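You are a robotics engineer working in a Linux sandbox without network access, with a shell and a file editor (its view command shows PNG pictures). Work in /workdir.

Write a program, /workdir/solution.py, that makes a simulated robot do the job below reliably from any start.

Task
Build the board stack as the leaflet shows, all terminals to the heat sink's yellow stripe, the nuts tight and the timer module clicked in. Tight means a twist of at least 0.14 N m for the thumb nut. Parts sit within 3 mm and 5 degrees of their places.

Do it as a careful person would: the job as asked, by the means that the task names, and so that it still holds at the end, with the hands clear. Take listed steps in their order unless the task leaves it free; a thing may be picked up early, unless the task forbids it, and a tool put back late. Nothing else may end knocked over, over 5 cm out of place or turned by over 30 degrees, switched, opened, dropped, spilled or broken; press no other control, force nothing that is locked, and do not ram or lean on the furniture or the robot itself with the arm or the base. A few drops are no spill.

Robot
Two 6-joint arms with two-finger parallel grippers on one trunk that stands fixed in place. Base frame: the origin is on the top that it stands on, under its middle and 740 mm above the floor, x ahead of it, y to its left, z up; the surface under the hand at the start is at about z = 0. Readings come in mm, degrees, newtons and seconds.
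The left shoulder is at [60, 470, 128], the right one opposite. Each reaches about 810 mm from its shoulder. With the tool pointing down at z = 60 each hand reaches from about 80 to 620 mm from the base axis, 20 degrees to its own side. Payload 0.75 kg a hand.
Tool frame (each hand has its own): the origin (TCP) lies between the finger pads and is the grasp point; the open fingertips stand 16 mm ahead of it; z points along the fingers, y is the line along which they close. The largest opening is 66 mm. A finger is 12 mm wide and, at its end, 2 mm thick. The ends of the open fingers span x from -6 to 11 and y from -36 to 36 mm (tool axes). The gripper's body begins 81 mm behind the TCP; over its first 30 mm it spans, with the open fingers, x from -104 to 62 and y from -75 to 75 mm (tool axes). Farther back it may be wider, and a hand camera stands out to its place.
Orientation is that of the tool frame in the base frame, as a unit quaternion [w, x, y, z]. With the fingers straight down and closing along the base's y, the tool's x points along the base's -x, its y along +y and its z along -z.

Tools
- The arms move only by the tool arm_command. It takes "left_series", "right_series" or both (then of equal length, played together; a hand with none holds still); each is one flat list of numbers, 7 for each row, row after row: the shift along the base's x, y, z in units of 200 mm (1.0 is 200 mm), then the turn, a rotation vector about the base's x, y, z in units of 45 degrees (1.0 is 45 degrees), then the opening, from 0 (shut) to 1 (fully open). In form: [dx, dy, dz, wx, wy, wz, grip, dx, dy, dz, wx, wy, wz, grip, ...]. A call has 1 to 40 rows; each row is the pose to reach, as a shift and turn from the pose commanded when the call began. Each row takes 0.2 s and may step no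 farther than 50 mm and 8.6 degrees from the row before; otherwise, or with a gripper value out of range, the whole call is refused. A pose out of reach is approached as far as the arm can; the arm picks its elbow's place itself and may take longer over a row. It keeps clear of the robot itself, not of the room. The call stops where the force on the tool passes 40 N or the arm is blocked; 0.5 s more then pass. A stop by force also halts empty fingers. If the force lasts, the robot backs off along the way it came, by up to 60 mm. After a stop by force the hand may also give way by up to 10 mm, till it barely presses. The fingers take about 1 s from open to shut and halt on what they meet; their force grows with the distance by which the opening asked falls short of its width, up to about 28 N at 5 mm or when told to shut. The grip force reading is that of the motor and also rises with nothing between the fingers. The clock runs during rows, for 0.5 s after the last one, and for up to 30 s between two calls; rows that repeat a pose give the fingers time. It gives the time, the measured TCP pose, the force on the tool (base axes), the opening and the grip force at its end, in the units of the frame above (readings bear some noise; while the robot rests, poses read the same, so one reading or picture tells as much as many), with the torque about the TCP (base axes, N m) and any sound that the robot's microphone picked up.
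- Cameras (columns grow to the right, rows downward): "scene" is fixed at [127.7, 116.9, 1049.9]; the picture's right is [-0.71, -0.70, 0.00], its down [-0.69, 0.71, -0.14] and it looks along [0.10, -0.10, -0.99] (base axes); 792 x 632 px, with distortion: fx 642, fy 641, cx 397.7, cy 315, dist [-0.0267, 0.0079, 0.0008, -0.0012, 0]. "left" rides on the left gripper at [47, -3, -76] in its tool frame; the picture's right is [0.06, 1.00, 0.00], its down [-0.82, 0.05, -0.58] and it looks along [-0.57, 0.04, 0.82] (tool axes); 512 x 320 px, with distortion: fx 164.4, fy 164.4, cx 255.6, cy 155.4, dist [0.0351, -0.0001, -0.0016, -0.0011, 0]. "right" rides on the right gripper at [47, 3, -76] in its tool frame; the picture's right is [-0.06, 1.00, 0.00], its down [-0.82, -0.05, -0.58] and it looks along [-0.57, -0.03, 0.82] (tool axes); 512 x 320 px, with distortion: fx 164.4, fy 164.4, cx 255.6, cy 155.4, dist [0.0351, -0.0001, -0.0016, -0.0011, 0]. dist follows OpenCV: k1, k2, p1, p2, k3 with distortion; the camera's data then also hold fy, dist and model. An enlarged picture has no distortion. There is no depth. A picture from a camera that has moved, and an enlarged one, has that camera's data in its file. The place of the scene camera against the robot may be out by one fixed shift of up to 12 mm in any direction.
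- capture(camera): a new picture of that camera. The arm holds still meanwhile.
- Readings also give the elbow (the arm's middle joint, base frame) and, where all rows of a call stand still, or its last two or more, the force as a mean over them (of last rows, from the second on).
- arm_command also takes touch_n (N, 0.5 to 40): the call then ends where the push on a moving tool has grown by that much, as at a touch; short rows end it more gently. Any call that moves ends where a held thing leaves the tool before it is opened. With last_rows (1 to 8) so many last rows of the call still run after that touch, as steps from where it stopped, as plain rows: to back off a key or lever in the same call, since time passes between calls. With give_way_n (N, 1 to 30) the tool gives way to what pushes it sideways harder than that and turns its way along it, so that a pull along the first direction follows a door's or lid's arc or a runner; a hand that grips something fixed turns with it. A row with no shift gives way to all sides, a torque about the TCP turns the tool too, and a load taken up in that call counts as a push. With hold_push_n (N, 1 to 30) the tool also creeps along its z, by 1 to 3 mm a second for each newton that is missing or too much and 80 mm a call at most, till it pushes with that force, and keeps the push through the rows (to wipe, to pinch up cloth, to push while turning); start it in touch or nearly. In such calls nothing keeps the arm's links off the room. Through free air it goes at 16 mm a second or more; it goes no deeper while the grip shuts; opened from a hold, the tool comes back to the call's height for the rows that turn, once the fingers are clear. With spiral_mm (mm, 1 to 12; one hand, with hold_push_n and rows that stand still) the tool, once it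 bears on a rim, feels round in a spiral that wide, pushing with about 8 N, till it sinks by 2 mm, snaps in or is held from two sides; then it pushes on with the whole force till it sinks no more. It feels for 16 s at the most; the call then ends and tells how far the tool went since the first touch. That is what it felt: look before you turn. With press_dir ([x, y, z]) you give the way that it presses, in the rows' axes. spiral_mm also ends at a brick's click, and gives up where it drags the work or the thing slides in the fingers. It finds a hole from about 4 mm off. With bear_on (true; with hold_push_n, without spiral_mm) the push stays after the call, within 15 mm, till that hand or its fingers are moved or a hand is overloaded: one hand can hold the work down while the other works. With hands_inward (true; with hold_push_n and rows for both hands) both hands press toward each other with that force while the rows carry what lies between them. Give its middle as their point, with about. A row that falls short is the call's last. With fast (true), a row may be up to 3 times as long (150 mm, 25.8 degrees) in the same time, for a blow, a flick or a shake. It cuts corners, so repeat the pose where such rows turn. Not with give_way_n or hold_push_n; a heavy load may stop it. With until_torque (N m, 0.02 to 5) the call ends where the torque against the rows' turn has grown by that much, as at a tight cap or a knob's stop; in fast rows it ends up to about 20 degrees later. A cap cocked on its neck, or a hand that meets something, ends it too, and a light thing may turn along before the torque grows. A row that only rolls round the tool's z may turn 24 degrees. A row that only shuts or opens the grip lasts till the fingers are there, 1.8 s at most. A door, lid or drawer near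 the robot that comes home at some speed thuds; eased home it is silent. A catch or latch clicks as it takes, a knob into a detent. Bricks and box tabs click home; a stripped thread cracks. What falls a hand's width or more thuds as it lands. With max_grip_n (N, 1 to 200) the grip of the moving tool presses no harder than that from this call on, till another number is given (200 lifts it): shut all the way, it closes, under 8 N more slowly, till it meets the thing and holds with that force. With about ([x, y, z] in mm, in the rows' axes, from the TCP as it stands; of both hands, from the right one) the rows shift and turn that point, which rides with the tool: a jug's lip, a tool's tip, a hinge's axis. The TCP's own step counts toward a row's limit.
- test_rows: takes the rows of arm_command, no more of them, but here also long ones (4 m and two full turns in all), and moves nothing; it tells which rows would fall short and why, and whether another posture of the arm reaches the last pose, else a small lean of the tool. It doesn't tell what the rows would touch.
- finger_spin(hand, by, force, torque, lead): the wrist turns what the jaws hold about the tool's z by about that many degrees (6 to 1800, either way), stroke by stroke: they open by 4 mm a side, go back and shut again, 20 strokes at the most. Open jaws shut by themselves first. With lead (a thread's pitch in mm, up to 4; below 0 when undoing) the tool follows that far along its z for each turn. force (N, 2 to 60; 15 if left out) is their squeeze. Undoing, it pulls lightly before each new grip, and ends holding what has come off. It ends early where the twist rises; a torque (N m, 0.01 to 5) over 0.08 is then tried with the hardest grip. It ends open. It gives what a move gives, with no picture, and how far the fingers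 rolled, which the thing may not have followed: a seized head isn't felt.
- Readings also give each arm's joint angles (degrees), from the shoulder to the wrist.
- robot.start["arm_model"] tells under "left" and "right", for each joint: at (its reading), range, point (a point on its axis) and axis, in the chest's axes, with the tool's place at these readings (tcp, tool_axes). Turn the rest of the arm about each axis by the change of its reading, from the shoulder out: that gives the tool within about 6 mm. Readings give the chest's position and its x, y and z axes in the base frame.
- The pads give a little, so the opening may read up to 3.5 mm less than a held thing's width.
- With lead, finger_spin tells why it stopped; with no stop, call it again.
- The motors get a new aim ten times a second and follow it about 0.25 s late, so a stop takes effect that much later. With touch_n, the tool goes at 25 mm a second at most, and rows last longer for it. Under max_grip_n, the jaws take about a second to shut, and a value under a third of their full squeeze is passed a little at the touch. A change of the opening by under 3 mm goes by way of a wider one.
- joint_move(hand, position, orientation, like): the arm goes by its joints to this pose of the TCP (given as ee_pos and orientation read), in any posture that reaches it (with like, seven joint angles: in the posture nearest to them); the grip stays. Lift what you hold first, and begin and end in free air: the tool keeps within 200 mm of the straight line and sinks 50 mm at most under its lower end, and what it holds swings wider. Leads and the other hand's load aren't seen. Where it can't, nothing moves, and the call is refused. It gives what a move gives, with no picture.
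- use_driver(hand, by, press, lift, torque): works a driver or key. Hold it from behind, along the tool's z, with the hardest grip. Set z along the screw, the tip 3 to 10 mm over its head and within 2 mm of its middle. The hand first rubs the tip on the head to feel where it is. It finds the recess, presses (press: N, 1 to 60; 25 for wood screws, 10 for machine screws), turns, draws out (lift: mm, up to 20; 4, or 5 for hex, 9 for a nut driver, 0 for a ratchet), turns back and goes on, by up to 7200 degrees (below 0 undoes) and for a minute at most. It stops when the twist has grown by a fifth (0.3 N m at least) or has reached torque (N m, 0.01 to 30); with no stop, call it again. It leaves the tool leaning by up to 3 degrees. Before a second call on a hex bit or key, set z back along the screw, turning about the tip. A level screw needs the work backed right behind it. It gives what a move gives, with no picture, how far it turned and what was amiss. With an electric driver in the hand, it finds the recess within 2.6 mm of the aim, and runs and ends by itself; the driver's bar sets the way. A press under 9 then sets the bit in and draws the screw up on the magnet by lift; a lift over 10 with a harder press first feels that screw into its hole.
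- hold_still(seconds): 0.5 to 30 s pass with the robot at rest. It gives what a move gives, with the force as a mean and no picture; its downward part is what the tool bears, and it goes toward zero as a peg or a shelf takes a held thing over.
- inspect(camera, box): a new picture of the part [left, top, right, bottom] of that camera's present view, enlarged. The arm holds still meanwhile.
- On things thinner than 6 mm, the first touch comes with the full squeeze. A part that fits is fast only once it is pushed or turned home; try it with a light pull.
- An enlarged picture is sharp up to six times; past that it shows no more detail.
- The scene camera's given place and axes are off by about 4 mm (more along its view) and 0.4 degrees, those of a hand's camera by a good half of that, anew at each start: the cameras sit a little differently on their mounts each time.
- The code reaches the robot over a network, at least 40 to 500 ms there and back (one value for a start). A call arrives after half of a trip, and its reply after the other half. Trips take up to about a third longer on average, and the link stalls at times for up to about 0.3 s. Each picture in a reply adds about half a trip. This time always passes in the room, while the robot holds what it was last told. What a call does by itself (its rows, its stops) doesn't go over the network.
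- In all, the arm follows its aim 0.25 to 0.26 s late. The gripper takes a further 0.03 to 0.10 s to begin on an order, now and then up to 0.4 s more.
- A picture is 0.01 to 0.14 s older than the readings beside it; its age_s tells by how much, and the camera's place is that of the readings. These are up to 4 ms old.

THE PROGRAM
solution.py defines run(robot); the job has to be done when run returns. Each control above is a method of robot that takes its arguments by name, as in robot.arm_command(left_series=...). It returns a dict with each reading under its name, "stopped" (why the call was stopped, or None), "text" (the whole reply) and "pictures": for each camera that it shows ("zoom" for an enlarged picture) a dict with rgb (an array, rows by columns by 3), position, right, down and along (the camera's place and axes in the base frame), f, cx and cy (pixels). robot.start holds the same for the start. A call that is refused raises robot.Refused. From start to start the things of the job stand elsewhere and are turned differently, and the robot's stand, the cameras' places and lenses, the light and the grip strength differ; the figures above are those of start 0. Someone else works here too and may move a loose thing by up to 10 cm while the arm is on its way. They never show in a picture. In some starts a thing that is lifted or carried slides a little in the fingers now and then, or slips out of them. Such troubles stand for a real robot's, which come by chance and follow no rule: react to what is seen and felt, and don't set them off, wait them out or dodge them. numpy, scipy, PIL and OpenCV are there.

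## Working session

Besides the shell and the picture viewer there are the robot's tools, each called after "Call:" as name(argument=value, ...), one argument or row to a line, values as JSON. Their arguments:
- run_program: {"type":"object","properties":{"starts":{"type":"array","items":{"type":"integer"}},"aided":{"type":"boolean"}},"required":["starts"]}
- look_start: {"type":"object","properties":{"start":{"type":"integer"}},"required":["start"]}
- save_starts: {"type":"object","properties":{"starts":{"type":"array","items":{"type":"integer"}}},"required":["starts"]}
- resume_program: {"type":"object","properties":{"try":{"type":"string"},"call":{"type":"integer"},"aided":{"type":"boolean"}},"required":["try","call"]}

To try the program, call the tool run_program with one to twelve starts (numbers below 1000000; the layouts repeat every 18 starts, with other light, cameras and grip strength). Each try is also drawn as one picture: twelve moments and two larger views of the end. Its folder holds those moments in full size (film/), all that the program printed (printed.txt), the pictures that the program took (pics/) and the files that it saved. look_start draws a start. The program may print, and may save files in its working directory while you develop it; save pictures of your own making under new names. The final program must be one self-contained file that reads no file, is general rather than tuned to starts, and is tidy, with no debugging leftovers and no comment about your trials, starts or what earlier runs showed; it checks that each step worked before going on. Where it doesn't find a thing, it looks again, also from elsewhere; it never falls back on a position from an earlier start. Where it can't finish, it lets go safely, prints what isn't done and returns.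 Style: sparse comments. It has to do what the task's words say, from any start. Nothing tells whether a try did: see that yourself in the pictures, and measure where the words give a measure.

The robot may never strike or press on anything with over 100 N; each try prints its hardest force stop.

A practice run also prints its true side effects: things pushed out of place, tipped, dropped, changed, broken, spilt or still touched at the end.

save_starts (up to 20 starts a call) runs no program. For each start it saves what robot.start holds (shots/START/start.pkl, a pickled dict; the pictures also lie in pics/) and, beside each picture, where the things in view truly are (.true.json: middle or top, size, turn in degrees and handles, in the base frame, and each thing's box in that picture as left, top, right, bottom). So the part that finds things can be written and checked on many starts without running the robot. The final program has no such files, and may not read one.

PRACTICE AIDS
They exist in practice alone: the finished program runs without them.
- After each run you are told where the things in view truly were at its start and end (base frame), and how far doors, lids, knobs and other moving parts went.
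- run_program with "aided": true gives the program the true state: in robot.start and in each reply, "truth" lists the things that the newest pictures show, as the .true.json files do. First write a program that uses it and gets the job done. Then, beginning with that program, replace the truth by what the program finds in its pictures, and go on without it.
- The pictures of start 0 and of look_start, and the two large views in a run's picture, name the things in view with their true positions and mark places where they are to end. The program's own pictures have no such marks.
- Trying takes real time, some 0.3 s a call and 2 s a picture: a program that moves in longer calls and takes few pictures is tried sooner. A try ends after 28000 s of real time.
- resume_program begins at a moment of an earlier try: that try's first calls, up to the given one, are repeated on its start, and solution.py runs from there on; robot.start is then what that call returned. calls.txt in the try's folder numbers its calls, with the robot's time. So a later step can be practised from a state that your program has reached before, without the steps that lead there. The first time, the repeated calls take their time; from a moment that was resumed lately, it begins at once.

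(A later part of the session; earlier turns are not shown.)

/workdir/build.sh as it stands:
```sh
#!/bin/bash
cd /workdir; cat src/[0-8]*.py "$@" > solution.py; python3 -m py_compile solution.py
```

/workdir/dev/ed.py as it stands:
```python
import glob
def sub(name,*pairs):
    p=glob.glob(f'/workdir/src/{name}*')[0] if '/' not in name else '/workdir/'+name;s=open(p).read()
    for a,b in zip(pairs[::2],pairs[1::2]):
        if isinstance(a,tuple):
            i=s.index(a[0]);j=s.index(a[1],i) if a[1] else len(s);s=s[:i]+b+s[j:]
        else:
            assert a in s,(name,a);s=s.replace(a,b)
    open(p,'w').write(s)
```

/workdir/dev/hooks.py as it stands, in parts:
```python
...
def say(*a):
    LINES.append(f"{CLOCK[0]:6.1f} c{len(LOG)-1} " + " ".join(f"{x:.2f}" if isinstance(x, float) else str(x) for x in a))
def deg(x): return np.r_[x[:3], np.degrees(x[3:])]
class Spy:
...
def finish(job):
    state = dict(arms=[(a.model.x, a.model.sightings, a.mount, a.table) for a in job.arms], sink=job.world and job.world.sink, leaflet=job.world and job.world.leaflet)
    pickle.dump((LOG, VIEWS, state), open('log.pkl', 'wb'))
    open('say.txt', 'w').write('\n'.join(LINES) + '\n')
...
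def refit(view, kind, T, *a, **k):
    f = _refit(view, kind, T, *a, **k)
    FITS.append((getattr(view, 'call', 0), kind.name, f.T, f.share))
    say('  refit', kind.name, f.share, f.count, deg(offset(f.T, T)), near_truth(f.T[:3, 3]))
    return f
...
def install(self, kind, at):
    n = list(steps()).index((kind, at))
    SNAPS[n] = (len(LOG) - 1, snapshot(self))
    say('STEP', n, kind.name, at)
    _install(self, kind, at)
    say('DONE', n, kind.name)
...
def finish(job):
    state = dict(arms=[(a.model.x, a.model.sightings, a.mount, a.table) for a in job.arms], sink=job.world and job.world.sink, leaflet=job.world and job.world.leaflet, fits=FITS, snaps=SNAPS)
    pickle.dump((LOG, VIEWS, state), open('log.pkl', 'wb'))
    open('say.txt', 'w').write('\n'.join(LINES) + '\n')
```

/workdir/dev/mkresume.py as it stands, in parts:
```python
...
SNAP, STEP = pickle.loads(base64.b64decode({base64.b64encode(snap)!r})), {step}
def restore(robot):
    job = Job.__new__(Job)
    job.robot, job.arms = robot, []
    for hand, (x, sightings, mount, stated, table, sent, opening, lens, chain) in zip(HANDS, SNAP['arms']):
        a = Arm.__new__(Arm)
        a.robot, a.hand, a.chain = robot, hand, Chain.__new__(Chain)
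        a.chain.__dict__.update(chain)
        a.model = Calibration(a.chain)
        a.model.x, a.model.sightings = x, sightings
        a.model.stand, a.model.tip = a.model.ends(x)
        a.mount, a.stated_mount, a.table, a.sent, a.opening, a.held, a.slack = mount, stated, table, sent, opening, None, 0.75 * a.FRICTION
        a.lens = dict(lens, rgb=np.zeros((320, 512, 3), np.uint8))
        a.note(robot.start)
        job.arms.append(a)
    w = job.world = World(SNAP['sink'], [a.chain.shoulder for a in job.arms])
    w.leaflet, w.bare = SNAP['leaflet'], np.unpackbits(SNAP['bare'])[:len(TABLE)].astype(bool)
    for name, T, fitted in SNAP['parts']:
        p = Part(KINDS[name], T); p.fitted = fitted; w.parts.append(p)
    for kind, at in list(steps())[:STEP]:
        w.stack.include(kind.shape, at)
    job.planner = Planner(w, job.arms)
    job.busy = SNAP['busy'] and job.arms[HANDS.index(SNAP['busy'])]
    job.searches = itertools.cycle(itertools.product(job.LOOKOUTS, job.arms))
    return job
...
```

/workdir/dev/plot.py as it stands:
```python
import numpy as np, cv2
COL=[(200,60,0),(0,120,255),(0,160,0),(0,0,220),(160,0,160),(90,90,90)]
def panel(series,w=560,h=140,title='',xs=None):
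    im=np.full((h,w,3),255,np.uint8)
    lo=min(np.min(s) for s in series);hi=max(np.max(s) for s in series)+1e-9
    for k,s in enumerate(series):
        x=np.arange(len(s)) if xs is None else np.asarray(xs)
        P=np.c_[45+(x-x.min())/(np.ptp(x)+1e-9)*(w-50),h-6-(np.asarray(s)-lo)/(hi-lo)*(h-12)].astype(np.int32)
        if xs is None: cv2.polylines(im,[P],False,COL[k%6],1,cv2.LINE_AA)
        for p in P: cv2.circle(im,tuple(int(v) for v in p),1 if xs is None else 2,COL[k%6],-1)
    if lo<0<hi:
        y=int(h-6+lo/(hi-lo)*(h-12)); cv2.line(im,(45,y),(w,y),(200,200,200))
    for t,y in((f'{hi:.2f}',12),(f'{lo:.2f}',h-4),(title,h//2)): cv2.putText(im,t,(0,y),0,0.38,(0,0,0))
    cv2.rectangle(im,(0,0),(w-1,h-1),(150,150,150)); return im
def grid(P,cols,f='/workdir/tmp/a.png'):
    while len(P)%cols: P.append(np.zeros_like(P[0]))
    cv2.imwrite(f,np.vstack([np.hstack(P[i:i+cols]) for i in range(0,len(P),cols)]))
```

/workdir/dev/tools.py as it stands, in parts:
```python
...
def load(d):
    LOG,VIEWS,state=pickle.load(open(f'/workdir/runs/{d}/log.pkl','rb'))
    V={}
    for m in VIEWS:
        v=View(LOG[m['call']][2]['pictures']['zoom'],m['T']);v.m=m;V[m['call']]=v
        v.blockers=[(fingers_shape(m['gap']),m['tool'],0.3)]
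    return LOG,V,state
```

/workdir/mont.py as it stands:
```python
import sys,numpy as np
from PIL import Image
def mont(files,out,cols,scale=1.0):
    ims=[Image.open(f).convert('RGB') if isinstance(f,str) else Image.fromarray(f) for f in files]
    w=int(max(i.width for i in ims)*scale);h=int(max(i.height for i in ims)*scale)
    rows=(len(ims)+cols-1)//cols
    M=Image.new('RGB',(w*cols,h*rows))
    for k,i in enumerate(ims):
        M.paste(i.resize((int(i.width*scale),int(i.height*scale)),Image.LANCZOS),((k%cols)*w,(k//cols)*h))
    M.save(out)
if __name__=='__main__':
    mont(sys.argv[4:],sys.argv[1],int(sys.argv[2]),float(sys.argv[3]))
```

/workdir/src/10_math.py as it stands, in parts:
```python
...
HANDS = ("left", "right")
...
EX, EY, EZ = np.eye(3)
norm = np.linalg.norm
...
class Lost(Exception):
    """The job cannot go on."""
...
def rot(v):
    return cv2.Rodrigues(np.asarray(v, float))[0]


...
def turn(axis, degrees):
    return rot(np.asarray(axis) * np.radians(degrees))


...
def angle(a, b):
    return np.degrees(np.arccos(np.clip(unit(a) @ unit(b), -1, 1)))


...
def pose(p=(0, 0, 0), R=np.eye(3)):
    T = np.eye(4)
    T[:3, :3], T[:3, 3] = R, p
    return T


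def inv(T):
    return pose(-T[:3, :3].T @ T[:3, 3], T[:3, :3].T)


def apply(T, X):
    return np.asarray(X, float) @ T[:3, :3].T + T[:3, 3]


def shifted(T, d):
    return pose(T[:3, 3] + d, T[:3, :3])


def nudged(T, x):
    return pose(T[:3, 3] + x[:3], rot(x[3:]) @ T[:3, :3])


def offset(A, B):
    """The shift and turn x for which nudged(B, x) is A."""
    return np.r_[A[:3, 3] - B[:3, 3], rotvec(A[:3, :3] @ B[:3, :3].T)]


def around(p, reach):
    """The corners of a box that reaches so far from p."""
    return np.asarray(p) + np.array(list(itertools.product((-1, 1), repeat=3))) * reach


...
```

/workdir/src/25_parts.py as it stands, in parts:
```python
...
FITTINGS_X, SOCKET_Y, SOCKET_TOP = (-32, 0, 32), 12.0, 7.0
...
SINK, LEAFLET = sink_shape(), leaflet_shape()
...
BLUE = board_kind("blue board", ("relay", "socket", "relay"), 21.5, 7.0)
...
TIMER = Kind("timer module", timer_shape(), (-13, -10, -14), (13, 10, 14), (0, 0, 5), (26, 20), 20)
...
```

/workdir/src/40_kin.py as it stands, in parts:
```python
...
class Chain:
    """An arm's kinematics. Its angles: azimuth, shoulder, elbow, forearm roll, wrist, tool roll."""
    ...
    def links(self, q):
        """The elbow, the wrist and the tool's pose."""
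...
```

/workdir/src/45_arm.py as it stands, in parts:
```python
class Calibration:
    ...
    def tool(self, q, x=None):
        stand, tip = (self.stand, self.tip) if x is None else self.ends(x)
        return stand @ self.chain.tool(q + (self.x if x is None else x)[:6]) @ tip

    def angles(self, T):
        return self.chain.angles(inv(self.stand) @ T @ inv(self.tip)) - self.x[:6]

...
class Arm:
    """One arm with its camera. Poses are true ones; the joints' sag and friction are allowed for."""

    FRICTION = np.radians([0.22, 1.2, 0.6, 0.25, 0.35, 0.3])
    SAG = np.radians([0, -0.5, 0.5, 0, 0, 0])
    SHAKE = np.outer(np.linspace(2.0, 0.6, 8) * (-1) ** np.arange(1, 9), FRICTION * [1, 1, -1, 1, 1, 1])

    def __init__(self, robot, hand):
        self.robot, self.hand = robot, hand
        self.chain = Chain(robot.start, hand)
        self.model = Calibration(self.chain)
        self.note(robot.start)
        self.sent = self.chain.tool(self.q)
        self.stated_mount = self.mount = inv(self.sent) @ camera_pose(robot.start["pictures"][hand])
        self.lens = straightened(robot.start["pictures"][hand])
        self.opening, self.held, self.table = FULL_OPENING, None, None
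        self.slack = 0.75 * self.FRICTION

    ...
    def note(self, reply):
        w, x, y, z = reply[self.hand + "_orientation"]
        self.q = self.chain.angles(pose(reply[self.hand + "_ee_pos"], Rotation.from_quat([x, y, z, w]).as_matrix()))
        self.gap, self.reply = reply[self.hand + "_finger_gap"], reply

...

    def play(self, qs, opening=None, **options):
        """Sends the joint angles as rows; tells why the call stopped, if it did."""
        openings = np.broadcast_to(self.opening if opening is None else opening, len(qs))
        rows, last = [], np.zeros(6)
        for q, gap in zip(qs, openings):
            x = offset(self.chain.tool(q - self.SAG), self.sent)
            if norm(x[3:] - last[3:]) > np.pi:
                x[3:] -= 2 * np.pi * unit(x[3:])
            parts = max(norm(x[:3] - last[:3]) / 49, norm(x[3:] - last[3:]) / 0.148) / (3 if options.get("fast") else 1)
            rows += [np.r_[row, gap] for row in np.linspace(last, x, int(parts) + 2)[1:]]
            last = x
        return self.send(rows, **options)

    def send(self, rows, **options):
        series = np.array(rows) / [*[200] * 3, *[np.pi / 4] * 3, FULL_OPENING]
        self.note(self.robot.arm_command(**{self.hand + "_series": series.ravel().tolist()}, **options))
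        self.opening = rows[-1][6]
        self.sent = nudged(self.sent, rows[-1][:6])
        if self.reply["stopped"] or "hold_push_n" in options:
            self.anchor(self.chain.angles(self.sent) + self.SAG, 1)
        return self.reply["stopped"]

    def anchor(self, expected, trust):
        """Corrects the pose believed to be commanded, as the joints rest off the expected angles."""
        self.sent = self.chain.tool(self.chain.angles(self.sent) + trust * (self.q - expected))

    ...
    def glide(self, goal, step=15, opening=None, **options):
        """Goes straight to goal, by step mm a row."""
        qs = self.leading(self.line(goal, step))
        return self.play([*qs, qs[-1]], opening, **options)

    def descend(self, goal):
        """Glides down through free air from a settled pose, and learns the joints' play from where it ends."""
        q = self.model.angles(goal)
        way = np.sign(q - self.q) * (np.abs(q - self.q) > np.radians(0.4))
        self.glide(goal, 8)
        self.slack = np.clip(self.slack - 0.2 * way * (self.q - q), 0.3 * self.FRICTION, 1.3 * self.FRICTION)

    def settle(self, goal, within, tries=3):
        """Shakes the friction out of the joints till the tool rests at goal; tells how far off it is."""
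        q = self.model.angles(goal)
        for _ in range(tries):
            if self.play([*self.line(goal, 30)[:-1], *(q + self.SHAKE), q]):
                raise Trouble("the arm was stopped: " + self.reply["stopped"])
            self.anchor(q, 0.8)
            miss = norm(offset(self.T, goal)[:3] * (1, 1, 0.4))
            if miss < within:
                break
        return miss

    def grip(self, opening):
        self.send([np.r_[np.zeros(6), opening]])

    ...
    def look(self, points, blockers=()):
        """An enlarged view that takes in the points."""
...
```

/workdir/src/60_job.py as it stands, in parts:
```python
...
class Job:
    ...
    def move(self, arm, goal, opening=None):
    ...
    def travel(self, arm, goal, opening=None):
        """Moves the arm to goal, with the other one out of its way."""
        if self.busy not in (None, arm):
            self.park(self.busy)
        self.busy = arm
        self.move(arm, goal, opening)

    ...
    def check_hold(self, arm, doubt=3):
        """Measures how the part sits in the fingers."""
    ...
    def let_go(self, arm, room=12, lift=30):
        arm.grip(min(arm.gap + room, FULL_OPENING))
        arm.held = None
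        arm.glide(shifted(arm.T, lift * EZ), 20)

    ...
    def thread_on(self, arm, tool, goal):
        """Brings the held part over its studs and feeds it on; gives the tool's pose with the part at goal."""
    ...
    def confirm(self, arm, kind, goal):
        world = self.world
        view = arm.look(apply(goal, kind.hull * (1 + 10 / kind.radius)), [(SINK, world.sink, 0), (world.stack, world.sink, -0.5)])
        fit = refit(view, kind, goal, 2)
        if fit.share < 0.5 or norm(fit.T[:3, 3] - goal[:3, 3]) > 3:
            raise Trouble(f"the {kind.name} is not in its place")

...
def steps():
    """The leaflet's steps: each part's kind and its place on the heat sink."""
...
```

View /workdir/runs/013_start1/film.png

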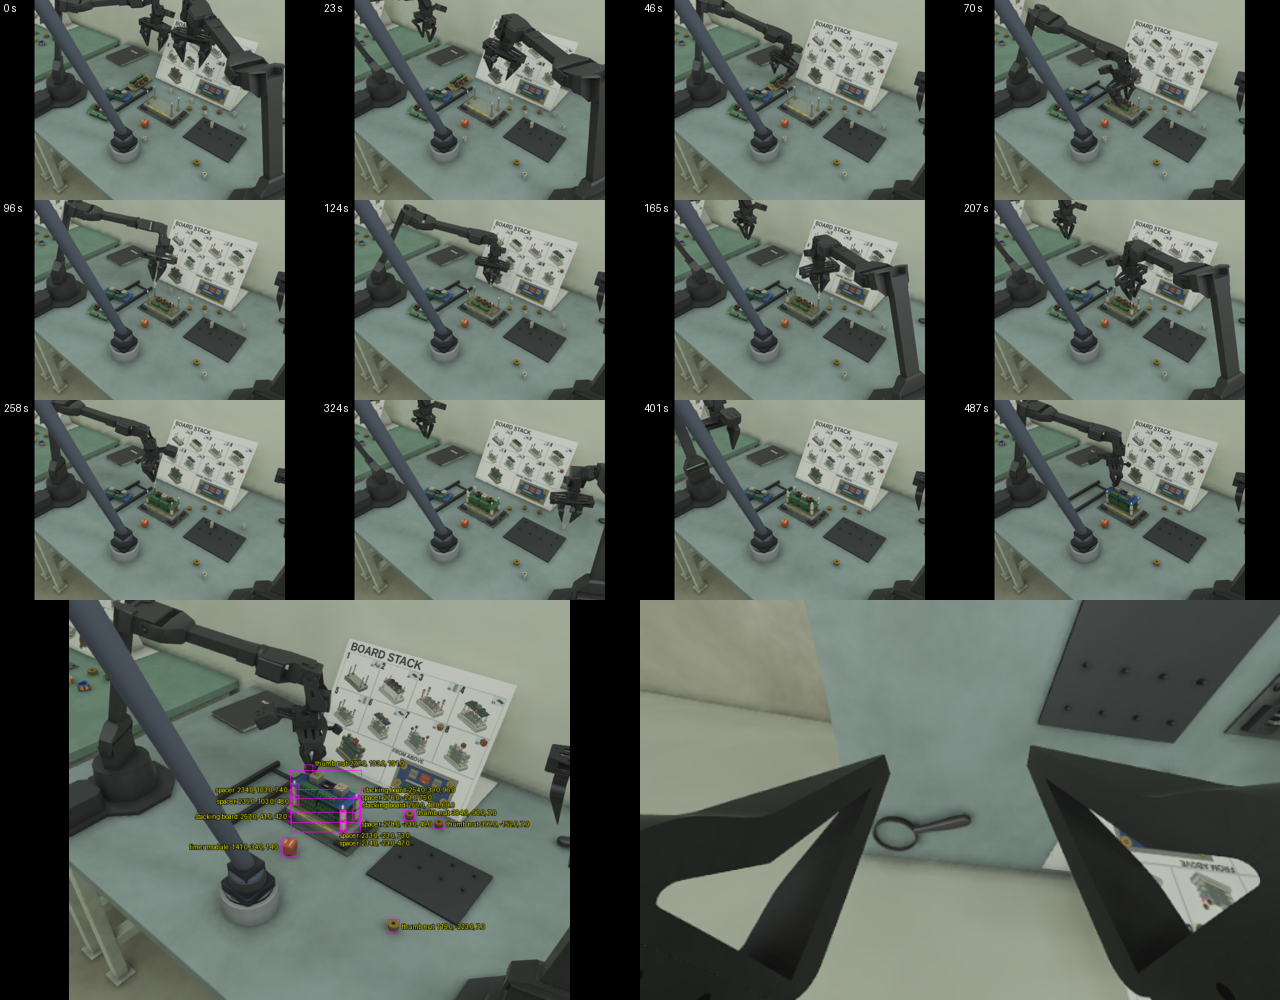

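```bash
cd /workdir; cat > tmp/sag.py <<'E'
import sys; sys.path.insert(0,'/workdir/dev')
from tools import *
def series(d,hand):
    LOG,V,st=load(d)
    start=LOG[0][2]; ch=Chain(start,hand)
    def meas(r):
        w,x,y,z=r[hand+'_orientation'];return pose(r[hand+'_ee_pos'],Rotation.from_quat([x,y,z,w]).as_matrix())
    C=meas(start);out=[]
    for i,(n,k,r) in enumerate(LOG):
        if n=='arm_command' and hand+'_series' in k:
            rows=np.array(k[hand+'_series']).reshape(-1,7)*[200,200,200,np.pi/4,np.pi/4,np.pi/4,66]
            d2=np.diff(rows[:,2]); shake=len(rows)>=9 and (d2[-7:-1]*d2[-6:]<0).all()
            C=nudged(C,rows[-1,:6])
            if r['stopped']: break
            out.append((i,shake,ch.angles(C),ch.angles(meas(r)),r[hand+'_finger_gap'],r[hand+'_gripper_force']))
    return ch,out
if __name__=='__main__':
  for d,hand in (('011_start1','left'),('011_start7','right')):
    ch,out=series(d,hand);print(d,hand)
    last=-5
    for i,sh,qc,qm,gap,f in out:
        if sh and i-last>1: print(i,np.degrees(qm).round().astype(int),np.degrees(qm-qc).round(2),gap)
        if sh:last=i
E
python3 tmp/sag.py
```

```text
011_start1 left
34 [-43  26  95  10  69 -51] [-0.11 -0.47  0.41  0.16  0.13  0.19] 65.9
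37 [-43  28  98  10  64 -52] [-0.07 -0.37  0.44  0.18  0.03 -0.06] 65.9
42 [ -65   35   66   -2   80 -157] [-0.52  1.05 -0.87  0.98  2.13 -0.86] 51.2
55 [-80  49  57 -21  83 -59] [-0.27 -0.51  0.9   0.59 -0.49 -0.54] 28.1
58 [-80  51  60 -20  79 -57] [-0.17 -0.48  1.39  0.6  -0.72 -0.49] 28.1
64 [-49  32  72 -21  84 -62] [-0.11  0.25  0.27  0.48 -0.13 -0.64] 11.1
77 [-49  43  66  -2  70 -65] [-0.16 -0.11  0.64  0.46 -0.22 -0.51] 27.9
80 [-49  45  68  -2  66 -65] [ 0.01 -0.22  0.9   0.56 -0.42 -0.21] 27.9
86 [-64  22  83  -2  74 -65] [-0.2  -0.06  0.13  0.64  0.13 -0.4 ] 10.6
145 [-102    6  122   16   59  -34] [ 0.38 -0.9   0.23 -0.47  0.55  0.93] 65.9
148 [-101    9  125   18   53  -36] [ 0.25 -1.3   0.43 -0.64  0.32  1.04] 65.9
153 [-65  35  66  -3  78  25] [ 0.38  0.87 -0.1  -1.09  0.71  0.7 ] 49.2
166 [-56  55  45  -3  68   3] [ 0.34  0.12  1.07 -0.73 -0.46  0.52] 28.0
173 [-59  19  88  -3  62   1] [ 0.42  0.15  0.25 -0.81  0.26  0.64] 11.1
276 [-54   0 126  -3  53  19] [ 0.85 -0.93 -0.06 -1.32  1.4   1.58] 65.4
283 [-65  36  67  -2  77  24] [ 0.48  1.25 -0.05 -1.04  0.5   0.59] 47.9
296 [-61  64  28  -2  86  28] [ 0.4   0.59 -0.16 -1.03  0.75  0.47] 33.4
299 [-61  65  30  -2  83  28] [ 0.43  0.4  -0.23 -1.01  0.74  0.52] 33.4
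306 [-58  25  81  -4  71  32] [ 0.46  0.12 -0.07 -1.07  0.66  1.  ] 18.5
011_start7 right
102 [ 56  12 111   5  58   0] [-0.46 -0.62  0.54  0.74  0.27 -0.64] 27.8
109 [62 41 54  5 86  5] [-0.17  0.2   0.74  0.58 -0.39 -0.22] 10.3
122 [ 58   3 120   5  58   2] [-0.29 -0.55  0.3   0.63  0.53 -0.46] 27.9
125 [ 58   7 123   5  51   2] [-0.24 -0.74  0.52  0.69  0.47 -0.49] 27.9
130 [66 37 62  5 83 -5] [-0.12  0.44  0.84  0.85 -0.24 -0.1 ] 10.5
166 [101  14 116   3  82   1] [-0.48 -0.83  0.39  0.44  0.35 -0.4 ] 27.8
173 [ 62  45  53  21  56 150] [ 0.46  0.91 -1.13 -2.06  1.67  2.23] 11.0
177 [ 62  45  54  22  55 149] [ 0.46  1.37 -1.09 -1.84  1.93  1.88] 10.4
188 [ 46  32  85  18  46 147] [ 0.45  0.51 -0.44 -1.97  1.7   2.01] 27.9
195 [ 68  45  51  14  63 159] [ 0.34  1.96 -1.92 -1.81  2.27  1.77] 11.2
218 [37 26 92  5 64 -4] [-0.31 -0.18  0.73  0.71  0.08 -0.42] 27.9
225 [ 61  41  54   5  87 -10] [-0.26  0.51  0.    0.84  0.22 -0.3 ] 10.7
238 [27 33 81  4 67 15] [-0.2  -0.18  0.79  0.33  0.04 -0.36] 28.0
245 [66 37 61  5 83 10] [-0.06  0.18  0.55  0.54 -0.1  -0.25] 10.8
280 [ 76  23 106  44  43  97] [ 0.69 -0.18 -0.08 -2.66  0.06  3.21] 34.1
287 [ 74  47  71  43  52 102] [ 0.48  0.37 -0.12 -2.22  0.36  2.31] 18.8
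```

```bash
cd /workdir; ls runs; cat > tmp/sag2.py <<'E'
import sys; sys.path.insert(0,'/workdir/tmp')
from sag import *
from scipy.optimize import least_squares
D=[]
for d in sorted(os.listdir('runs')):
    if not os.path.exists(f'runs/{d}/log.pkl') or d>='012' or d<'008': continue
    for hand in HANDS:
        try: ch,out=series(d,hand)
        except Exception as e: print(d,e); continue
        rows=[(ch.tool(qc),qm,gap,f) for i,sh,qc,qm,gap,f in out if sh and not (f>10 and gap>40)]
        if len(rows)>8:
            LOG,_,_=load(d);r=LOG[0][2];w,x,y,z=r[hand+'_orientation'];q0=ch.angles(pose(r[hand+'_ee_pos'],Rotation.from_quat([x,y,z,w]).as_matrix()))
            D.append((d,hand,ch,rows,q0))
pickle.dump([(d,h,c.__dict__,r,q0) for d,h,c,r,q0 in D],open('tmp/sagD.pkl','wb'))
def sag(ch,q,k):
    e,w,T=ch.links(q); rad=np.array([np.cos(q[0]),np.sin(q[0]),0])
    s1,s2=np.sin(q[1]),np.sin(q[1]+q[2]); t=T[:3,2]@rad
    R3=rot(EZ*q[0])@rot(EY*(q[1]+q[2])); a3=R3[:,2]; a4=(R3@rot(EZ*q[3]))[:,1]
    tq=np.cross(T[:3,2],-EZ); tx=np.cross(T[:3,0],-EZ)
    return np.radians([0,k[0]*s1+k[1]*s2+k[2]*t,k[3]*s2+k[4]*t,k[5]*tq@a3,k[6]*tq@a4+k[7],0])
def res(x,ret=False):
    k=x[:8];R=[]
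    for j,(d,h,ch,rows,q0) in enumerate(D):
        e=x[8+6*j:14+6*j]
        R.append([np.degrees(qm-ch.angles(pose(C[:3,3]+e[:3],C[:3,:3]@rot(np.radians(e[3:]))))-sag(ch,qm,k)) for C,qm,g,f in rows])
    if ret: return R
    return np.r_[np.vstack(R).ravel(),0.01*x]
s=least_squares(res,np.zeros(8+6*len(D)),loss='soft_l1',f_scale=0.3,max_nfev=12)
print(s.x[:8])
for j,((d,h,ch,rows,q0),r) in enumerate(zip(D,res(s.x,True))):
    e=s.x[8+6*j:14+6*j];C=ch.tool(q0)
    print(d,h,len(r),e,np.std(r,0),np.mean(r,0),'start resid',np.degrees(q0-ch.angles(pose(C[:3,3]+e[:3],C[:3,:3]@rot(np.radians(e[3:]))))-sag(ch,q0,s.x[:8])))
E
time python3 tmp/sag2.py
```

```text
003_start2
004_start2
005_start2
005_start20
006_start2
007_start0
007_start1
007_start14
007_start3
007_start5
007_start8
008_start1
009_start1
010_start1
011_start0
011_start1
011_start7
012_start1
013_start1
[ 0.37  0.85  0.09  0.56  0.19  0.41  0.15 -0.07]
011_start1 left 26 [ 0.17 -0.3   8.52  0.77 -0.85 -0.02] [0.08 0.18 0.19 0.08 0.16 0.13] [-0.01 -0.05 -0.03  0.07 -0.04  0.  ] start resid [ 0.01 -0.32  0.13  0.01 -0.14  0.03]
011_start1 right 36 [-0.61 -1.43  9.77 -1.13 -0.66  0.07] [0.1  0.21 0.39 0.1  0.23 0.13] [ 0.01  0.02 -0.03 -0.    0.   -0.  ] start resid [ 0.01 -0.19  0.15  0.02 -0.11 -0.06]
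011_start7 left 23 [-0.96  0.71 11.63  1.07 -0.7  -0.  ] [0.08 0.1  0.17 0.07 0.13 0.11] [ 0.01 -0.01  0.01  0.03 -0.01  0.  ] start resid [ 0.01 -0.4   0.7   0.07 -0.53  0.04]
011_start7 right 28 [-0.28  0.46  6.51 -0.66 -0.86 -0.01] [0.08 0.17 0.19 0.13 0.16 0.16] [0.   0.05 0.04 0.03 0.03 0.01] start resid [-0.1  -0.32 -0.06  0.03  0.06 -0.09]
real	0m15.509s
user	0m15.607s
sys	0m0.932s
```

```bash
cd /workdir; python3 - <<'E'
import sys; sys.path.insert(0,'dev')
from ed import sub
sub('45',"    SAG = np.radians([0, -0.5, 0.5, 0, 0, 0])\n","",
"""        self.sent = self.chain.tool(self.q)
        self.stated_mount = self.mount = inv(self.sent) @""","""        self.sent = self.command(self.q)
        self.stated_mount = self.mount = inv(self.chain.tool(self.q)) @""",
"self.chain.tool(q - self.SAG)","self.command(q)",
"            self.anchor(self.chain.angles(self.sent) + self.SAG, 1)\n","            self.sent = self.command(self.q)\n",
"    def play(self,",'''    def command(self, q):
        """The pose to ask for, so that the arm sags to these angles."""
        upper, fore = np.sin([q[1], q[1] + q[2]])
        return self.chain.tool(q - np.radians([0, 0.37 * upper + 0.85 * fore, 0.55 * fore, 0, 0, 0]))

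    def play(self,''',
"self.anchor(q, 0.8)","self.anchor(q, 0.6)")
sub('dev/mkresume.py',"        a.note(robot.start)\n","        a.note(robot.start)\n        if {run < '012'}: a.sent = a.command(a.chain.angles(a.sent) + np.radians([0, -0.5, 0.5, 0, 0, 0]))\n")
E
python3 dev/mkresume.py 011_start1 11
cat > dev/exp2.py <<'E'
def nut(r):
    return [(t['centre'], t['yaw'], t['tilt']) for t in r.get('truth', []) if t['name'] == 'thumb nut' and t['centre'][2] > 50]
def show(arm, what):
    r = arm.reply; h = arm.hand
    say(what, (arm.T[:3, 3] - GOAL[0][:3, 3]).round(2), 'tilt', angle(arm.T[:3, 2], -EZ), 'q5', np.degrees(arm.q[5]).round(1), 'lag', np.degrees(arm.chain.angles(arm.sent)[5] - arm.q[5]).round(1), 'F', r[h + '_ft_force'], 'Tz', r[h + '_ft_torque'][2], 'gap', arm.gap, r[h + '_gripper_force'], nut(r), [l for l in r['text'].split('\n') if not l.startswith(('t:', 'left', 'right', 'chest', 'truth', 'stopped'))] or '')
GOAL = [pose()]
def roll(arm, by, step, gaps=None, **k):
    n = int(np.ceil(abs(by) / step))
    z = arm.sent[:3, 2]
    return arm.send([np.r_[0, 0, 0, z * np.radians(a), arm.opening] for a in np.linspace(0, by, n + 1)[1:]], **k)
def strokes(arm, shut, n, parts):
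    z = arm.sent[:3, 2]
    a = list(np.linspace(0, -96, parts + 1))
    cycle = [(0, 26)] + [(x, 26) for x in a[1:]] + [(-96, shut)] + [(x, shut) for x in a[-2::-1]]
    return arm.send([np.r_[0, 0, 0, z * np.radians(x), g] for x, g in cycle * n], fast=True)
def screw_on(self, arm, tool, goal):
    GOAL[0] = goal
    q = arm.model.angles(tool); low = arm.chain.limits[5, 0] + np.radians(20); q[5] = low
    tool = self.thread_on(arm, arm.model.tool(q), goal)
    say('held', arm.held.T[:3, 3])
    show(arm, 'on')
    for _ in range(3):
        roll(arm, 100, 22.5)
        show(arm, 'first')
    self.let_go(arm, 12, 25)
    out = self.world.sink[:3, 0] * np.sign((goal[:3, 3] - self.world.sink[:3, 3]) @ self.world.sink[:3, 0])
    R = np.c_[out, np.cross(-EZ, out), -EZ] @ turn(EZ, 48)
    work = pose(goal[:3, 3] + (0, 0, 19), R)
    self.move(arm, shifted(work, 25 * EZ), 30)
    arm.settle(shifted(work, 20 * EZ), 3)
    arm.look(around(goal[:3, 3], 25))
    arm.descend(shifted(work, EZ))
    arm.settle(work, 1)
    show(arm, 'work')
    parts = 2
    for i in range(8):
        try:
            strokes(arm, 17.5, 4, parts)
        except self.robot.Refused as e:
            say('refused', e); parts = 4
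            strokes(arm, 17.5, 4, parts)
        show(arm, 'batch')
        if i % 2: arm.look(around(goal[:3, 3], 20))
    for shut in (17.5, 16, 0):
        arm.grip(26); roll(arm, -60, 20); arm.grip(shut)
        show(arm, 'regrip')
        for d in (2, 2, 2, 4, 10, 20, 20):
            roll(arm, d, 10)
            show(arm, 'more')
    self.let_go(arm, 12, 45)
    here = arm.T
    arm.settle(here, 9)
    arm.glide(shifted(here, -20 * EZ), 5, touch_n=0.5)
    arm.settle(here, 9)
    arm.settle(here, 9)
    arm.play([arm.q] * 2, hold_push_n=2); show(arm, 'hp')
    arm.settle(here, 9)
    arm.settle(here, 9)
    raise Lost('end')
Job.screw_on = screw_on
def run(robot):
    import traceback
    job = restore(Spy(robot))
    try:
        for kind, at in list(steps())[STEP:]:
            job.install(kind, at)
    except Exception as e:
        say(traceback.format_exc()[-400:])
    finally:
        finish(job)
E
./build.sh dev/hooks.py tmp/snap.py dev/exp2.py
```

```text
resume at call 292
```

Call:
resume_program(
  try="011_start1",
  call=292,
  aided=true,
)

```text
start 1: the program ran to its end; ended at 606 s after 78 calls; force stops 0; side effects: none; picture: runs/014_start1/film.png
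truly, at the start (base frame, mm): stacking board middle [345.0, 257.0, 21.0], turned -178.0 degrees; stacking board middle [76.0, 220.0, 17.0], turned -79.0 degrees; stacking board middle [205.0, 266.0, 23.0], turned -74.0 degrees; spacer middle [385.0, 94.0, 12.0], turned 170.0 degrees; spacer middle [375.0, -271.0, 12.0], turned -124.0 degrees; spacer middle [300.0, -172.0, 18.0], turned -144.0 degrees; spacer middle [84.0, -272.0, 12.0], turned 125.0 degrees; spacer middle [386.0, -20.0, 12.0], turned -61.0 degrees; spacer middle [348.0, -115.0, 12.0], turned 159.0 degrees; spacer middle [80.0, -20.0, 12.0], turned -71.0 degrees; spacer middle [420.0, -209.0, 12.0], turned -56.0 degrees; thumb nut middle [115.0, -223.0, 7.0], turned 24.0 degrees; thumb nut middle [340.0, -41.0, 7.0], turned -38.0 degrees; thumb nut middle [399.0, -152.0, 7.0], turned 44.0 degrees; thumb nut middle [384.0, -90.0, 7.0], turned 118.0 degrees; timer module middle [141.0, 34.0, 14.0], turned -162.0 degrees
truly, at the end (base frame, mm): stacking board middle [258.0, 40.0, 41.0], turned -91.0 degrees; stacking board middle [257.0, 40.0, 68.0], turned -91.0 degrees; stacking board middle [257.0, 40.0, 94.0], turned -90.0 degrees; spacer middle [236.0, 103.0, 46.0], turned 155.0 degrees; spacer middle [280.0, -23.0, 73.0], turned -101.0 degrees; spacer middle [236.0, 103.0, 73.0], turned -129.0 degrees; spacer middle [235.0, -23.0, 73.0], turned 114.0 degrees; spacer middle [281.0, 102.0, 73.0], turned -59.0 degrees; spacer middle [279.0, -24.0, 46.0], turned 174.0 degrees; spacer middle [280.0, 102.0, 46.0], turned -38.0 degrees; spacer middle [236.0, -23.0, 46.0], turned -26.0 degrees; thumb nut middle [115.0, -223.0, 7.0], turned 24.0 degrees; thumb nut middle [280.0, 102.0, 94.0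], turned 107.0 degrees; thumb nut middle [399.0, -152.0, 7.0], turned 44.0 degrees; thumb nut middle [384.0, -90.0, 7.0], turned 118.0 degrees; timer module middle [141.0, 34.0, 14.0], turned -162.0 degrees
```

```bash
cd /workdir; tail -n +10 runs/014_start1/say.txt
```

```text
 441.2 c7   settle [ 0.5  -0.15  1.56 -0.28 -0.24 -0.14] elbow 30
 442.4 c8   grip 0.00 -> 18.50 33.50
 443.9 c9   glide [-0.26  0.64 -7.16  0.57  0.4  -0.08] F [6.8, -10.6, -0.6] gap 18.50
 448.9 c10   move left [273.  98. 146.] [ 0.66 -0.5  -0.72  0.6  -0.05  0.17]
 448.9 c11   refit thumb nut 0.99 85 [-0.37  1.06  0.79 -0.16 -0.12 -0.  ] TRUTH thumb nut [281.0, 105.0, 127.0] yaw 148.0 tilt 0
 448.9 c11   refit thumb nut 0.95 82 [-0.34  1.11  0.54 -2.16 -0.55 -0.12] TRUTH thumb nut [281.0, 105.0, 127.0] yaw 148.0 tilt 0
 448.9 c11   refit thumb nut 0.98 84 [-0.36  1.04  0.98  1.48  0.12  0.03] TRUTH thumb nut [281.0, 105.0, 127.0] yaw 148.0 tilt 0
 456.6 c14   settle [-0.29 -0.75  0.07 -0.01 -0.06  0.05] elbow 77
 457.9 c15   glide [-0.64 -0.45  2.16 -0.1   0.03 -0.01] F [0.6, -0.9, 14.9] gap 18.50
 457.9 c15 held [-0.78  0.24 17.78]
 457.9 c15 on [-0.22 -1.31 24.93] tilt 0.42 q5 -155.10 lag 0.30 F [0.6, -0.9, 14.9] Tz -0.01 gap 18.50 33.20 [([281.0, 104.0, 100.0], 147.0, 0)] 
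 459.5 c16 first [-0.15  0.02 24.63] tilt 0.67 q5 -55.40 lag 0.60 F [-3.6, 4.4, 15.0] Tz 0.03 gap 18.50 33.10 [([281.0, 104.0, 100.0], 47.0, 0)] 
 461.1 c17 first [ 0.62  0.26 23.93] tilt 0.45 q5 44.50 lag 0.60 F [-2.0, 3.5, 8.7] Tz 0.05 gap 18.50 33.00 [([281.0, 103.0, 99.0], -53.0, 0)] 
 462.7 c18 first [ 0.85 -1.21 23.49] tilt 0.31 q5 144.60 lag 0.60 F [-1.0, 1.9, 6.0] Tz -0.03 gap 18.50 33.00 [([281.0, 103.0, 99.0], -154.0, 0)] 
 463.7 c19   grip 30.50 -> 30.40 0.00
 464.9 c20   glide [ 0.29  0.01 -1.42  0.07  0.19 -0.07] F [-0.7, -0.5, -3.5] gap 30.50
 467.1 c21   move left [273.  98. 137.] [-0.28 -0.04 -3.17  0.2  -0.05 -0.38]
 469.5 c22   settle [ 0.19  0.06  1.79 -0.28 -0.1  -0.03] elbow 78
 471.0 c24   glide [-0.39 -0.24 -1.08  0.03  0.05 -0.16] F [0.9, -1.4, 2.6] gap 30.50
 475.8 c26   settle [ 0.41  0.26 -0.97  0.07 -0.05 -0.16] elbow 80
 475.8 c26 work [ 0.41  0.26 18.03] tilt 0.08 q5 78.80 lag -0.10 F [0.9, -1.0, -0.3] Tz -0.01 gap 30.50 0.00 [([281.0, 103.0, 99.0], -154.0, 0)] 
 475.8 c26 refused row 2 steps farther than a row can; nothing moved
 486.6 c27 batch [-0.09 -0.74 18.81] tilt 0.09 q5 77.70 lag 1.10 F [0.6, -0.2, -0.6] Tz 0.04 gap 19.20 9.90 [([281.0, 104.0, 98.0], -114.0, 0)] 
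 496.8 c28 batch [ 0.01 -0.84 19.01] tilt 0.09 q5 77.60 lag 1.20 F [-0.2, 0.4, 0.2] Tz 0.03 gap 19.20 11.80 [([281.0, 104.0, 98.0], -71.0, 0)] 
 507.7 c30 batch [ 0.11 -0.74 19.01] tilt 0.09 q5 77.90 lag 0.80 F [0.8, -3.0, -0.6] Tz -0.01 gap 19.00 11.40 [([281.0, 104.0, 97.0], -8.0, 0)] 
 518.0 c31 batch [ 0.01 -0.64 18.91] tilt 0.09 q5 77.80 lag 0.90 F [1.2, -1.8, 1.4] Tz -0.01 gap 19.30 11.90 [([281.0, 104.0, 96.0], 44.0, 0)] 
 528.8 c33 batch [ 0.01 -0.54 18.91] tilt 0.09 q5 78.10 lag 0.70 F [0.9, -2.5, -0.2] Tz -0.01 gap 19.30 11.90 [([281.0, 104.0, 95.0], 102.0, 0)] 
 539.2 c34 batch [-0.   -0.73 19.1 ] tilt 0.17 q5 78.30 lag 0.50 F [-0.5, 0.8, 0.4] Tz 0.07 gap 19.20 12.50 [([281.0, 104.0, 94.0], 166.0, 0)] 
 550.9 c36 batch [-1.09 -1.64 19.78] tilt 0.25 q5 77.70 lag 1.00 F [-2.1, 4.0, 0.5] Tz 0.17 gap 19.10 12.00 [([281.0, 104.0, 94.0], 128.0, 0)] 
 561.5 c37 batch [-0.49 -0.94 20.29] tilt 0.17 q5 77.90 lag 0.80 F [-1.5, 2.2, -0.2] Tz 0.15 gap 19.10 12.40 [([281.0, 104.0, 94.0], 126.0, 0)] 
 562.7 c39   grip 26.00 -> 25.90 0.10
 565.0 c41   grip 17.50 -> 19.30 11.00
 565.0 c41 regrip [ 0.46 -0.72 20.61] tilt 0.19 q5 18.70 lag 0.10 F [0.4, -0.7, -0.4] Tz 0.04 gap 19.30 11.00 [([281.0, 104.0, 94.0], 126.0, 0)] 
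 565.8 c42 more [ 0.45 -0.72 20.61] tilt 0.05 q5 20.20 lag 0.60 F [1.2, -1.7, 0.4] Tz 0.13 gap 19.20 11.20 [([281.0, 104.0, 94.0], 126.0, 0)] 
 566.6 c43 more [ 0.44 -0.74 20.61] tilt 0.13 q5 22.00 lag 0.80 F [-1.3, 0.2, 0.0] Tz 0.06 gap 19.20 11.60 [([281.0, 104.0, 94.0], 126.0, 0)] 
 567.4 c44 more [ 0.35 -0.75 20.62] tilt 0.12 q5 23.90 lag 0.80 F [0.1, -0.7, 0.1] Tz 0.10 gap 19.20 11.40 [([281.0, 104.0, 94.0], 126.0, 0)] 
 568.2 c45 more [ 0.31 -0.78 20.6 ] tilt 0.12 q5 28.10 lag 0.70 F [-0.3, -0.7, 0.1] Tz 0.06 gap 19.20 11.00 [([281.0, 104.0, 94.0], 126.0, 0)] 
 569.0 c46 more [ 0.25 -0.84 20.61] tilt 0.26 q5 38.00 lag 0.80 F [-0.9, 0.7, 0.6] Tz 0.06 gap 19.20 10.80 [([281.0, 104.0, 94.0], 126.0, 0)] 
 569.9 c47 more [-0.22 -1.22 20.58] tilt 0.26 q5 58.10 lag 0.70 F [0.3, -3.2, 3.0] Tz 0.06 gap 19.20 11.80 [([281.0, 104.0, 94.0], 126.0, 0)] 
 570.9 c48 more [-0.8  -1.74 20.46] tilt 0.41 q5 78.00 lag 0.80 F [-2.5, 1.0, 1.2] Tz 0.12 gap 19.10 11.20 [([281.0, 104.0, 94.0], 125.0, 0)] 
 572.2 c49   grip 26.00 -> 26.00 0.10
 574.6 c51   grip 16.00 -> 18.50 18.60
 574.6 c51 regrip [ 0.66 -1.43 20.3 ] tilt 0.43 q5 18.60 lag 0.20 F [-0.8, 1.6, -0.3] Tz -0.04 gap 18.50 18.60 [([281.0, 104.0, 94.0], 126.0, 0)] 
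 575.3 c52 more [ 0.65 -1.44 20.3 ] tilt 0.40 q5 19.80 lag 1.00 F [0.7, -2.4, 1.7] Tz 0.17 gap 18.50 19.00 [([281.0, 104.0, 94.0], 125.0, 0)] 
 576.1 c53 more [ 0.54 -1.45 20.3 ] tilt 0.37 q5 21.50 lag 1.20 F [0.2, -1.6, 0.6] Tz 0.14 gap 18.60 18.50 [([281.0, 104.0, 94.0], 125.0, 0)] 
 576.9 c54 more [ 0.53 -1.46 20.3 ] tilt 0.32 q5 23.90 lag 0.80 F [0.1, -1.8, 0.5] Tz 0.18 gap 18.60 18.70 [([281.0, 104.0, 94.0], 125.0, 0)] 
 577.7 c55 more [ 0.51 -1.49 20.3 ] tilt 0.36 q5 27.50 lag 1.30 F [-0.7, -0.7, -0.4] Tz 0.07 gap 18.60 19.00 [([281.0, 104.0, 94.0], 125.0, 0)] 
 578.5 c56 more [ 0.14 -1.65 20.28] tilt 0.39 q5 37.80 lag 0.90 F [0.3, -2.9, 1.0] Tz 0.09 gap 18.50 18.10 [([281.0, 104.0, 94.0], 125.0, 0)] 
 579.5 c57 more [-0.42 -1.72 20.18] tilt 0.36 q5 57.90 lag 0.90 F [-0.1, 0.2, 0.2] Tz 0.09 gap 19.00 19.50 [([281.0, 104.0, 94.0], 124.0, 0)] 
 580.4 c58 more [-0.88 -1.55 20.19] tilt 0.32 q5 77.50 lag 1.20 F [-2.7, 1.1, -0.6] Tz 0.17 gap 18.80 18.20 [([281.0, 104.0, 94.0], 124.0, 0)] 
 581.4 c59   grip 26.00 -> 25.70 0.10
 583.6 c61   grip 0.00 -> 18.50 33.00
 583.6 c61 regrip [ 0.36 -0.82 20.21] tilt 0.31 q5 18.60 lag 0.10 F [1.5, -2.6, 1.6] Tz -0.05 gap 18.50 33.00 [([281.0, 104.0, 94.0], 124.0, 0)] 
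 584.4 c62 more [ 0.36 -0.83 20.2 ] tilt 0.29 q5 19.40 lag 1.40 F [0.7, -0.1, 0.5] Tz 0.24 gap 18.50 33.10 [([281.0, 104.0, 94.0], 123.0, 0)] 
 585.1 c63 more [ 0.34 -0.84 20.2 ] tilt 0.37 q5 21.20 lag 1.50 F [1.7, -0.6, 0.8] Tz 0.24 gap 18.50 32.70 [([281.0, 104.0, 94.0], 121.0, 0)] 
 585.9 c64 more [ 0.35 -0.86 20.22] tilt 0.35 q5 23.00 lag 1.80 F [0.3, -1.2, 0.5] Tz 0.28 gap 18.50 33.10 [([281.0, 104.0, 94.0], 120.0, 0)] 
 586.7 c65 more [ 0.32 -0.99 20.11] tilt 0.38 q5 26.90 lag 1.90 F [0.3, -1.4, -0.3] Tz 0.27 gap 18.50 32.80 [([281.0, 104.0, 94.0], 116.0, 0)] 
 587.5 c66 more [ 0.15 -0.94 20.21] tilt 0.27 q5 37.20 lag 1.50 F [-0.8, 2.0, 0.2] Tz 0.17 gap 18.60 33.30 [([281.0, 104.0, 94.0], 116.0, 0)] 
 588.5 c67 more [ 0.2  -0.73 20.21] tilt 0.36 q5 56.70 lag 2.00 F [-1.8, 3.4, 1.4] Tz 0.36 gap 18.10 33.20 [([281.0, 103.0, 94.0], 112.0, 0)] 
 589.5 c68 more [ 2.1   0.55 20.23] tilt 0.28 q5 77.80 lag 0.90 F [3.1, -1.0, 1.3] Tz 0.09 gap 18.00 32.90 [([281.0, 103.0, 94.0], 107.0, 0)] 
 590.5 c69   grip 30.00 -> 30.50 0.10
 591.9 c70   glide [ 0.46 -0.61 -2.02 -0.    0.05 -0.08] F [-0.9, -0.1, -3.6] gap 30.50
 594.2 c71   settle [ 0.49 -0.01  3.97 -0.32 -0.12  0.02] elbow 74
 595.3 c72 STOPPED arm_command stopped in row 1 (left hand): the force on the tool changed by as much as was asked; the commanded pose now lies on the row's line, as far along as the tool got
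 595.3 c72   glide [ 0.11  0.39 23.2  -0.17 -0.19  0.01] F [-2.3, 3.7, -2.2] gap 30.50
 597.7 c73   settle [ 0.19 -1.4   0.28 -0.15  0.07  0.  ] elbow 74
 600.2 c74   settle [ 0.1 -0.3  0.3  0.  -0.   0. ] elbow 74
 601.2 c75 hp [ 2.33 -2.17 63.15] tilt 0.63 q5 78.80 lag 0.00 F [1.6, -2.1, 1.6] Tz 0.01 gap 30.50 0.00 [([280.0, 102.0, 94.0], 107.0, 0)] 
 603.6 c76   settle [ 0.98 -0.49 -2.29  0.17  0.2  -0.01] elbow 74
 606.0 c77   settle [ 0.    1.42 -3.46  0.43  0.17 -0.01] elbow 75
 606.0 c77 622, in install
    _install(self, kind, at)
    ~~~~~~~~^^^^^^^^^^^^^^^^
  File "solution.py", line 1495, in install
    {NUT: self.screw_on, TIMER: self.plug_in}.get(kind, self.stack_up)(move.arm, move.put, goal)
    ~~~~~~~~~~~~~~~~~~~~~~~~~~~~~~~~~~~~~~~~~~~~~~~~~~~~~~~~~~~~~~~~~~^^^^^^^^^^^^^^^^^^^^^^^^^^
  File "solution.py", line 1715, in screw_on
    raise Lost('end')
<run_path>.Lost: end
```

```bash
cd /workdir; python3 - <<'E'
import sys; sys.path.insert(0,'dev')
from ed import sub
sub('45',"""            self.anchor(q, 0.6)
            miss = norm(offset(self.T, goal)[:3] * (1, 1, 0.4))
""","""            miss = norm(offset(self.T, goal)[:3] * (1, 1, 0.4))
            self.anchor(q, min(0.45 + 0.12 * miss, 1))
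""")
E
cat > dev/exp3.py <<'E'
def nut(r):
    return [(t['centre'], t['yaw'], t['tilt'], t['foot_top_z']) for t in r.get('truth', []) if t['centre'][2] > 90]
def show(arm, what):
    r = arm.reply; h = arm.hand
    say(what, deg(offset(arm.T @ (arm.held.T if arm.held else pose()), GOAL[0])), 'F', r[h + '_ft_force'], 'gap', arm.gap, nut(r), [l for l in r['text'].split('\n') if not l.startswith(('t:', 'left', 'right', 'chest', 'truth', 'stopped'))] or '', [k for k in r if not k.startswith(('t', 'left', 'right', 'chest', 'stopped', 'pic'))])
GOAL = [pose()]
def plug_in(self, arm, tool, goal):
    part = arm.held
    self.travel(arm, shifted(tool, 40 * EZ))
    self.check_hold(arm)
    arm.settle(shifted(goal, 24 * EZ) @ inv(part.T), 3)
    self.check_hold(arm)
    seat = pose((0, SOCKET_Y, SOCKET_TOP + 8))
    board = goal @ inv(seat)
    view = arm.look(apply(board, BLUE.hull * 1.05), [(SINK, self.world.sink, 0)])
    fit = refit(view, BLUE, board, 2)
    goal = GOAL[0] = fit.T @ seat
    tool = goal @ inv(part.T)
    arm.settle(shifted(tool, 12 * EZ), 0.6, 4)
    show(arm, 'hover')
    arm.look(around(goal[:3, 3], 22))
    for z in (8, 6, 4, 2, 0, -2, -4):
        arm.glide(shifted(tool, z * EZ), 3)
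        show(arm, f'down {z}')
    self.check_hold(arm)
    arm.send([np.r_[np.zeros(6), 0]] * 5, hold_push_n=20, spiral_mm=3)
    show(arm, 'spiral')
    self.check_hold(arm)
    self.let_go(arm, 12, 30)
    show(arm, 'free')
    self.confirm(arm, TIMER, goal)
    raise Lost('end')
Job.plug_in = plug_in
def run(robot):
    import traceback
    job = restore(Spy(robot))
    try:
        for kind, at in list(steps())[15:]:
            job.install(kind, at)
    except Exception as e:
        say(traceback.format_exc()[-400:])
    finally:
        finish(job)
E
./build.sh dev/hooks.py tmp/snap.py dev/exp3.py
```

```text
(no output)
```

Call:
resume_program(
  try="011_start1",
  call=292,
  aided=true,
)

```text
start 1: the program ran to its end; ended at 487 s after 36 calls; force stops 0; side effects: none; picture: runs/015_start1/film.png
truly, at the start (base frame, mm): stacking board middle [345.0, 257.0, 21.0], turned -178.0 degrees; stacking board middle [76.0, 220.0, 17.0], turned -79.0 degrees; stacking board middle [205.0, 266.0, 23.0], turned -74.0 degrees; spacer middle [385.0, 94.0, 12.0], turned 170.0 degrees; spacer middle [375.0, -271.0, 12.0], turned -124.0 degrees; spacer middle [300.0, -172.0, 18.0], turned -144.0 degrees; spacer middle [84.0, -272.0, 12.0], turned 125.0 degrees; spacer middle [386.0, -20.0, 12.0], turned -61.0 degrees; spacer middle [348.0, -115.0, 12.0], turned 159.0 degrees; spacer middle [80.0, -20.0, 12.0], turned -71.0 degrees; spacer middle [420.0, -209.0, 12.0], turned -56.0 degrees; thumb nut middle [115.0, -223.0, 7.0], turned 24.0 degrees; thumb nut middle [340.0, -41.0, 7.0], turned -38.0 degrees; thumb nut middle [399.0, -152.0, 7.0], turned 44.0 degrees; thumb nut middle [384.0, -90.0, 7.0], turned 118.0 degrees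; timer module middle [141.0, 34.0, 14.0], turned -162.0 degrees
truly, at the end (base frame, mm): stacking board middle [259.0, 41.0, 41.0], turned -90.0 degrees; stacking board middle [258.0, 41.0, 68.0], turned -90.0 degrees; stacking board middle [259.0, 40.0, 94.0], turned -90.0 degrees; spacer middle [237.0, 104.0, 46.0], turned 156.0 degrees; spacer middle [281.0, -23.0, 73.0], turned -96.0 degrees; spacer middle [237.0, 103.0, 73.0], turned -127.0 degrees; spacer middle [237.0, -23.0, 73.0], turned 114.0 degrees; spacer middle [281.0, 103.0, 73.0], turned -61.0 degrees; spacer middle [281.0, -23.0, 46.0], turned 174.0 degrees; spacer middle [237.0, -23.0, 46.0], turned -25.0 degrees; thumb nut middle [115.0, -223.0, 7.0], turned 24.0 degrees; thumb nut middle [340.0, -41.0, 7.0], turned -38.0 degrees; thumb nut middle [399.0, -152.0, 7.0], turned 44.0 degrees; thumb nut middle [384.0, -90.0, 7.0], turned 118.0 degrees; timer module middle [271.0, 40.0, 102.0], turned -90.0 degrees; heat sink middle [259.0, 41.0, 49.0], turned -90.0 degrees
```

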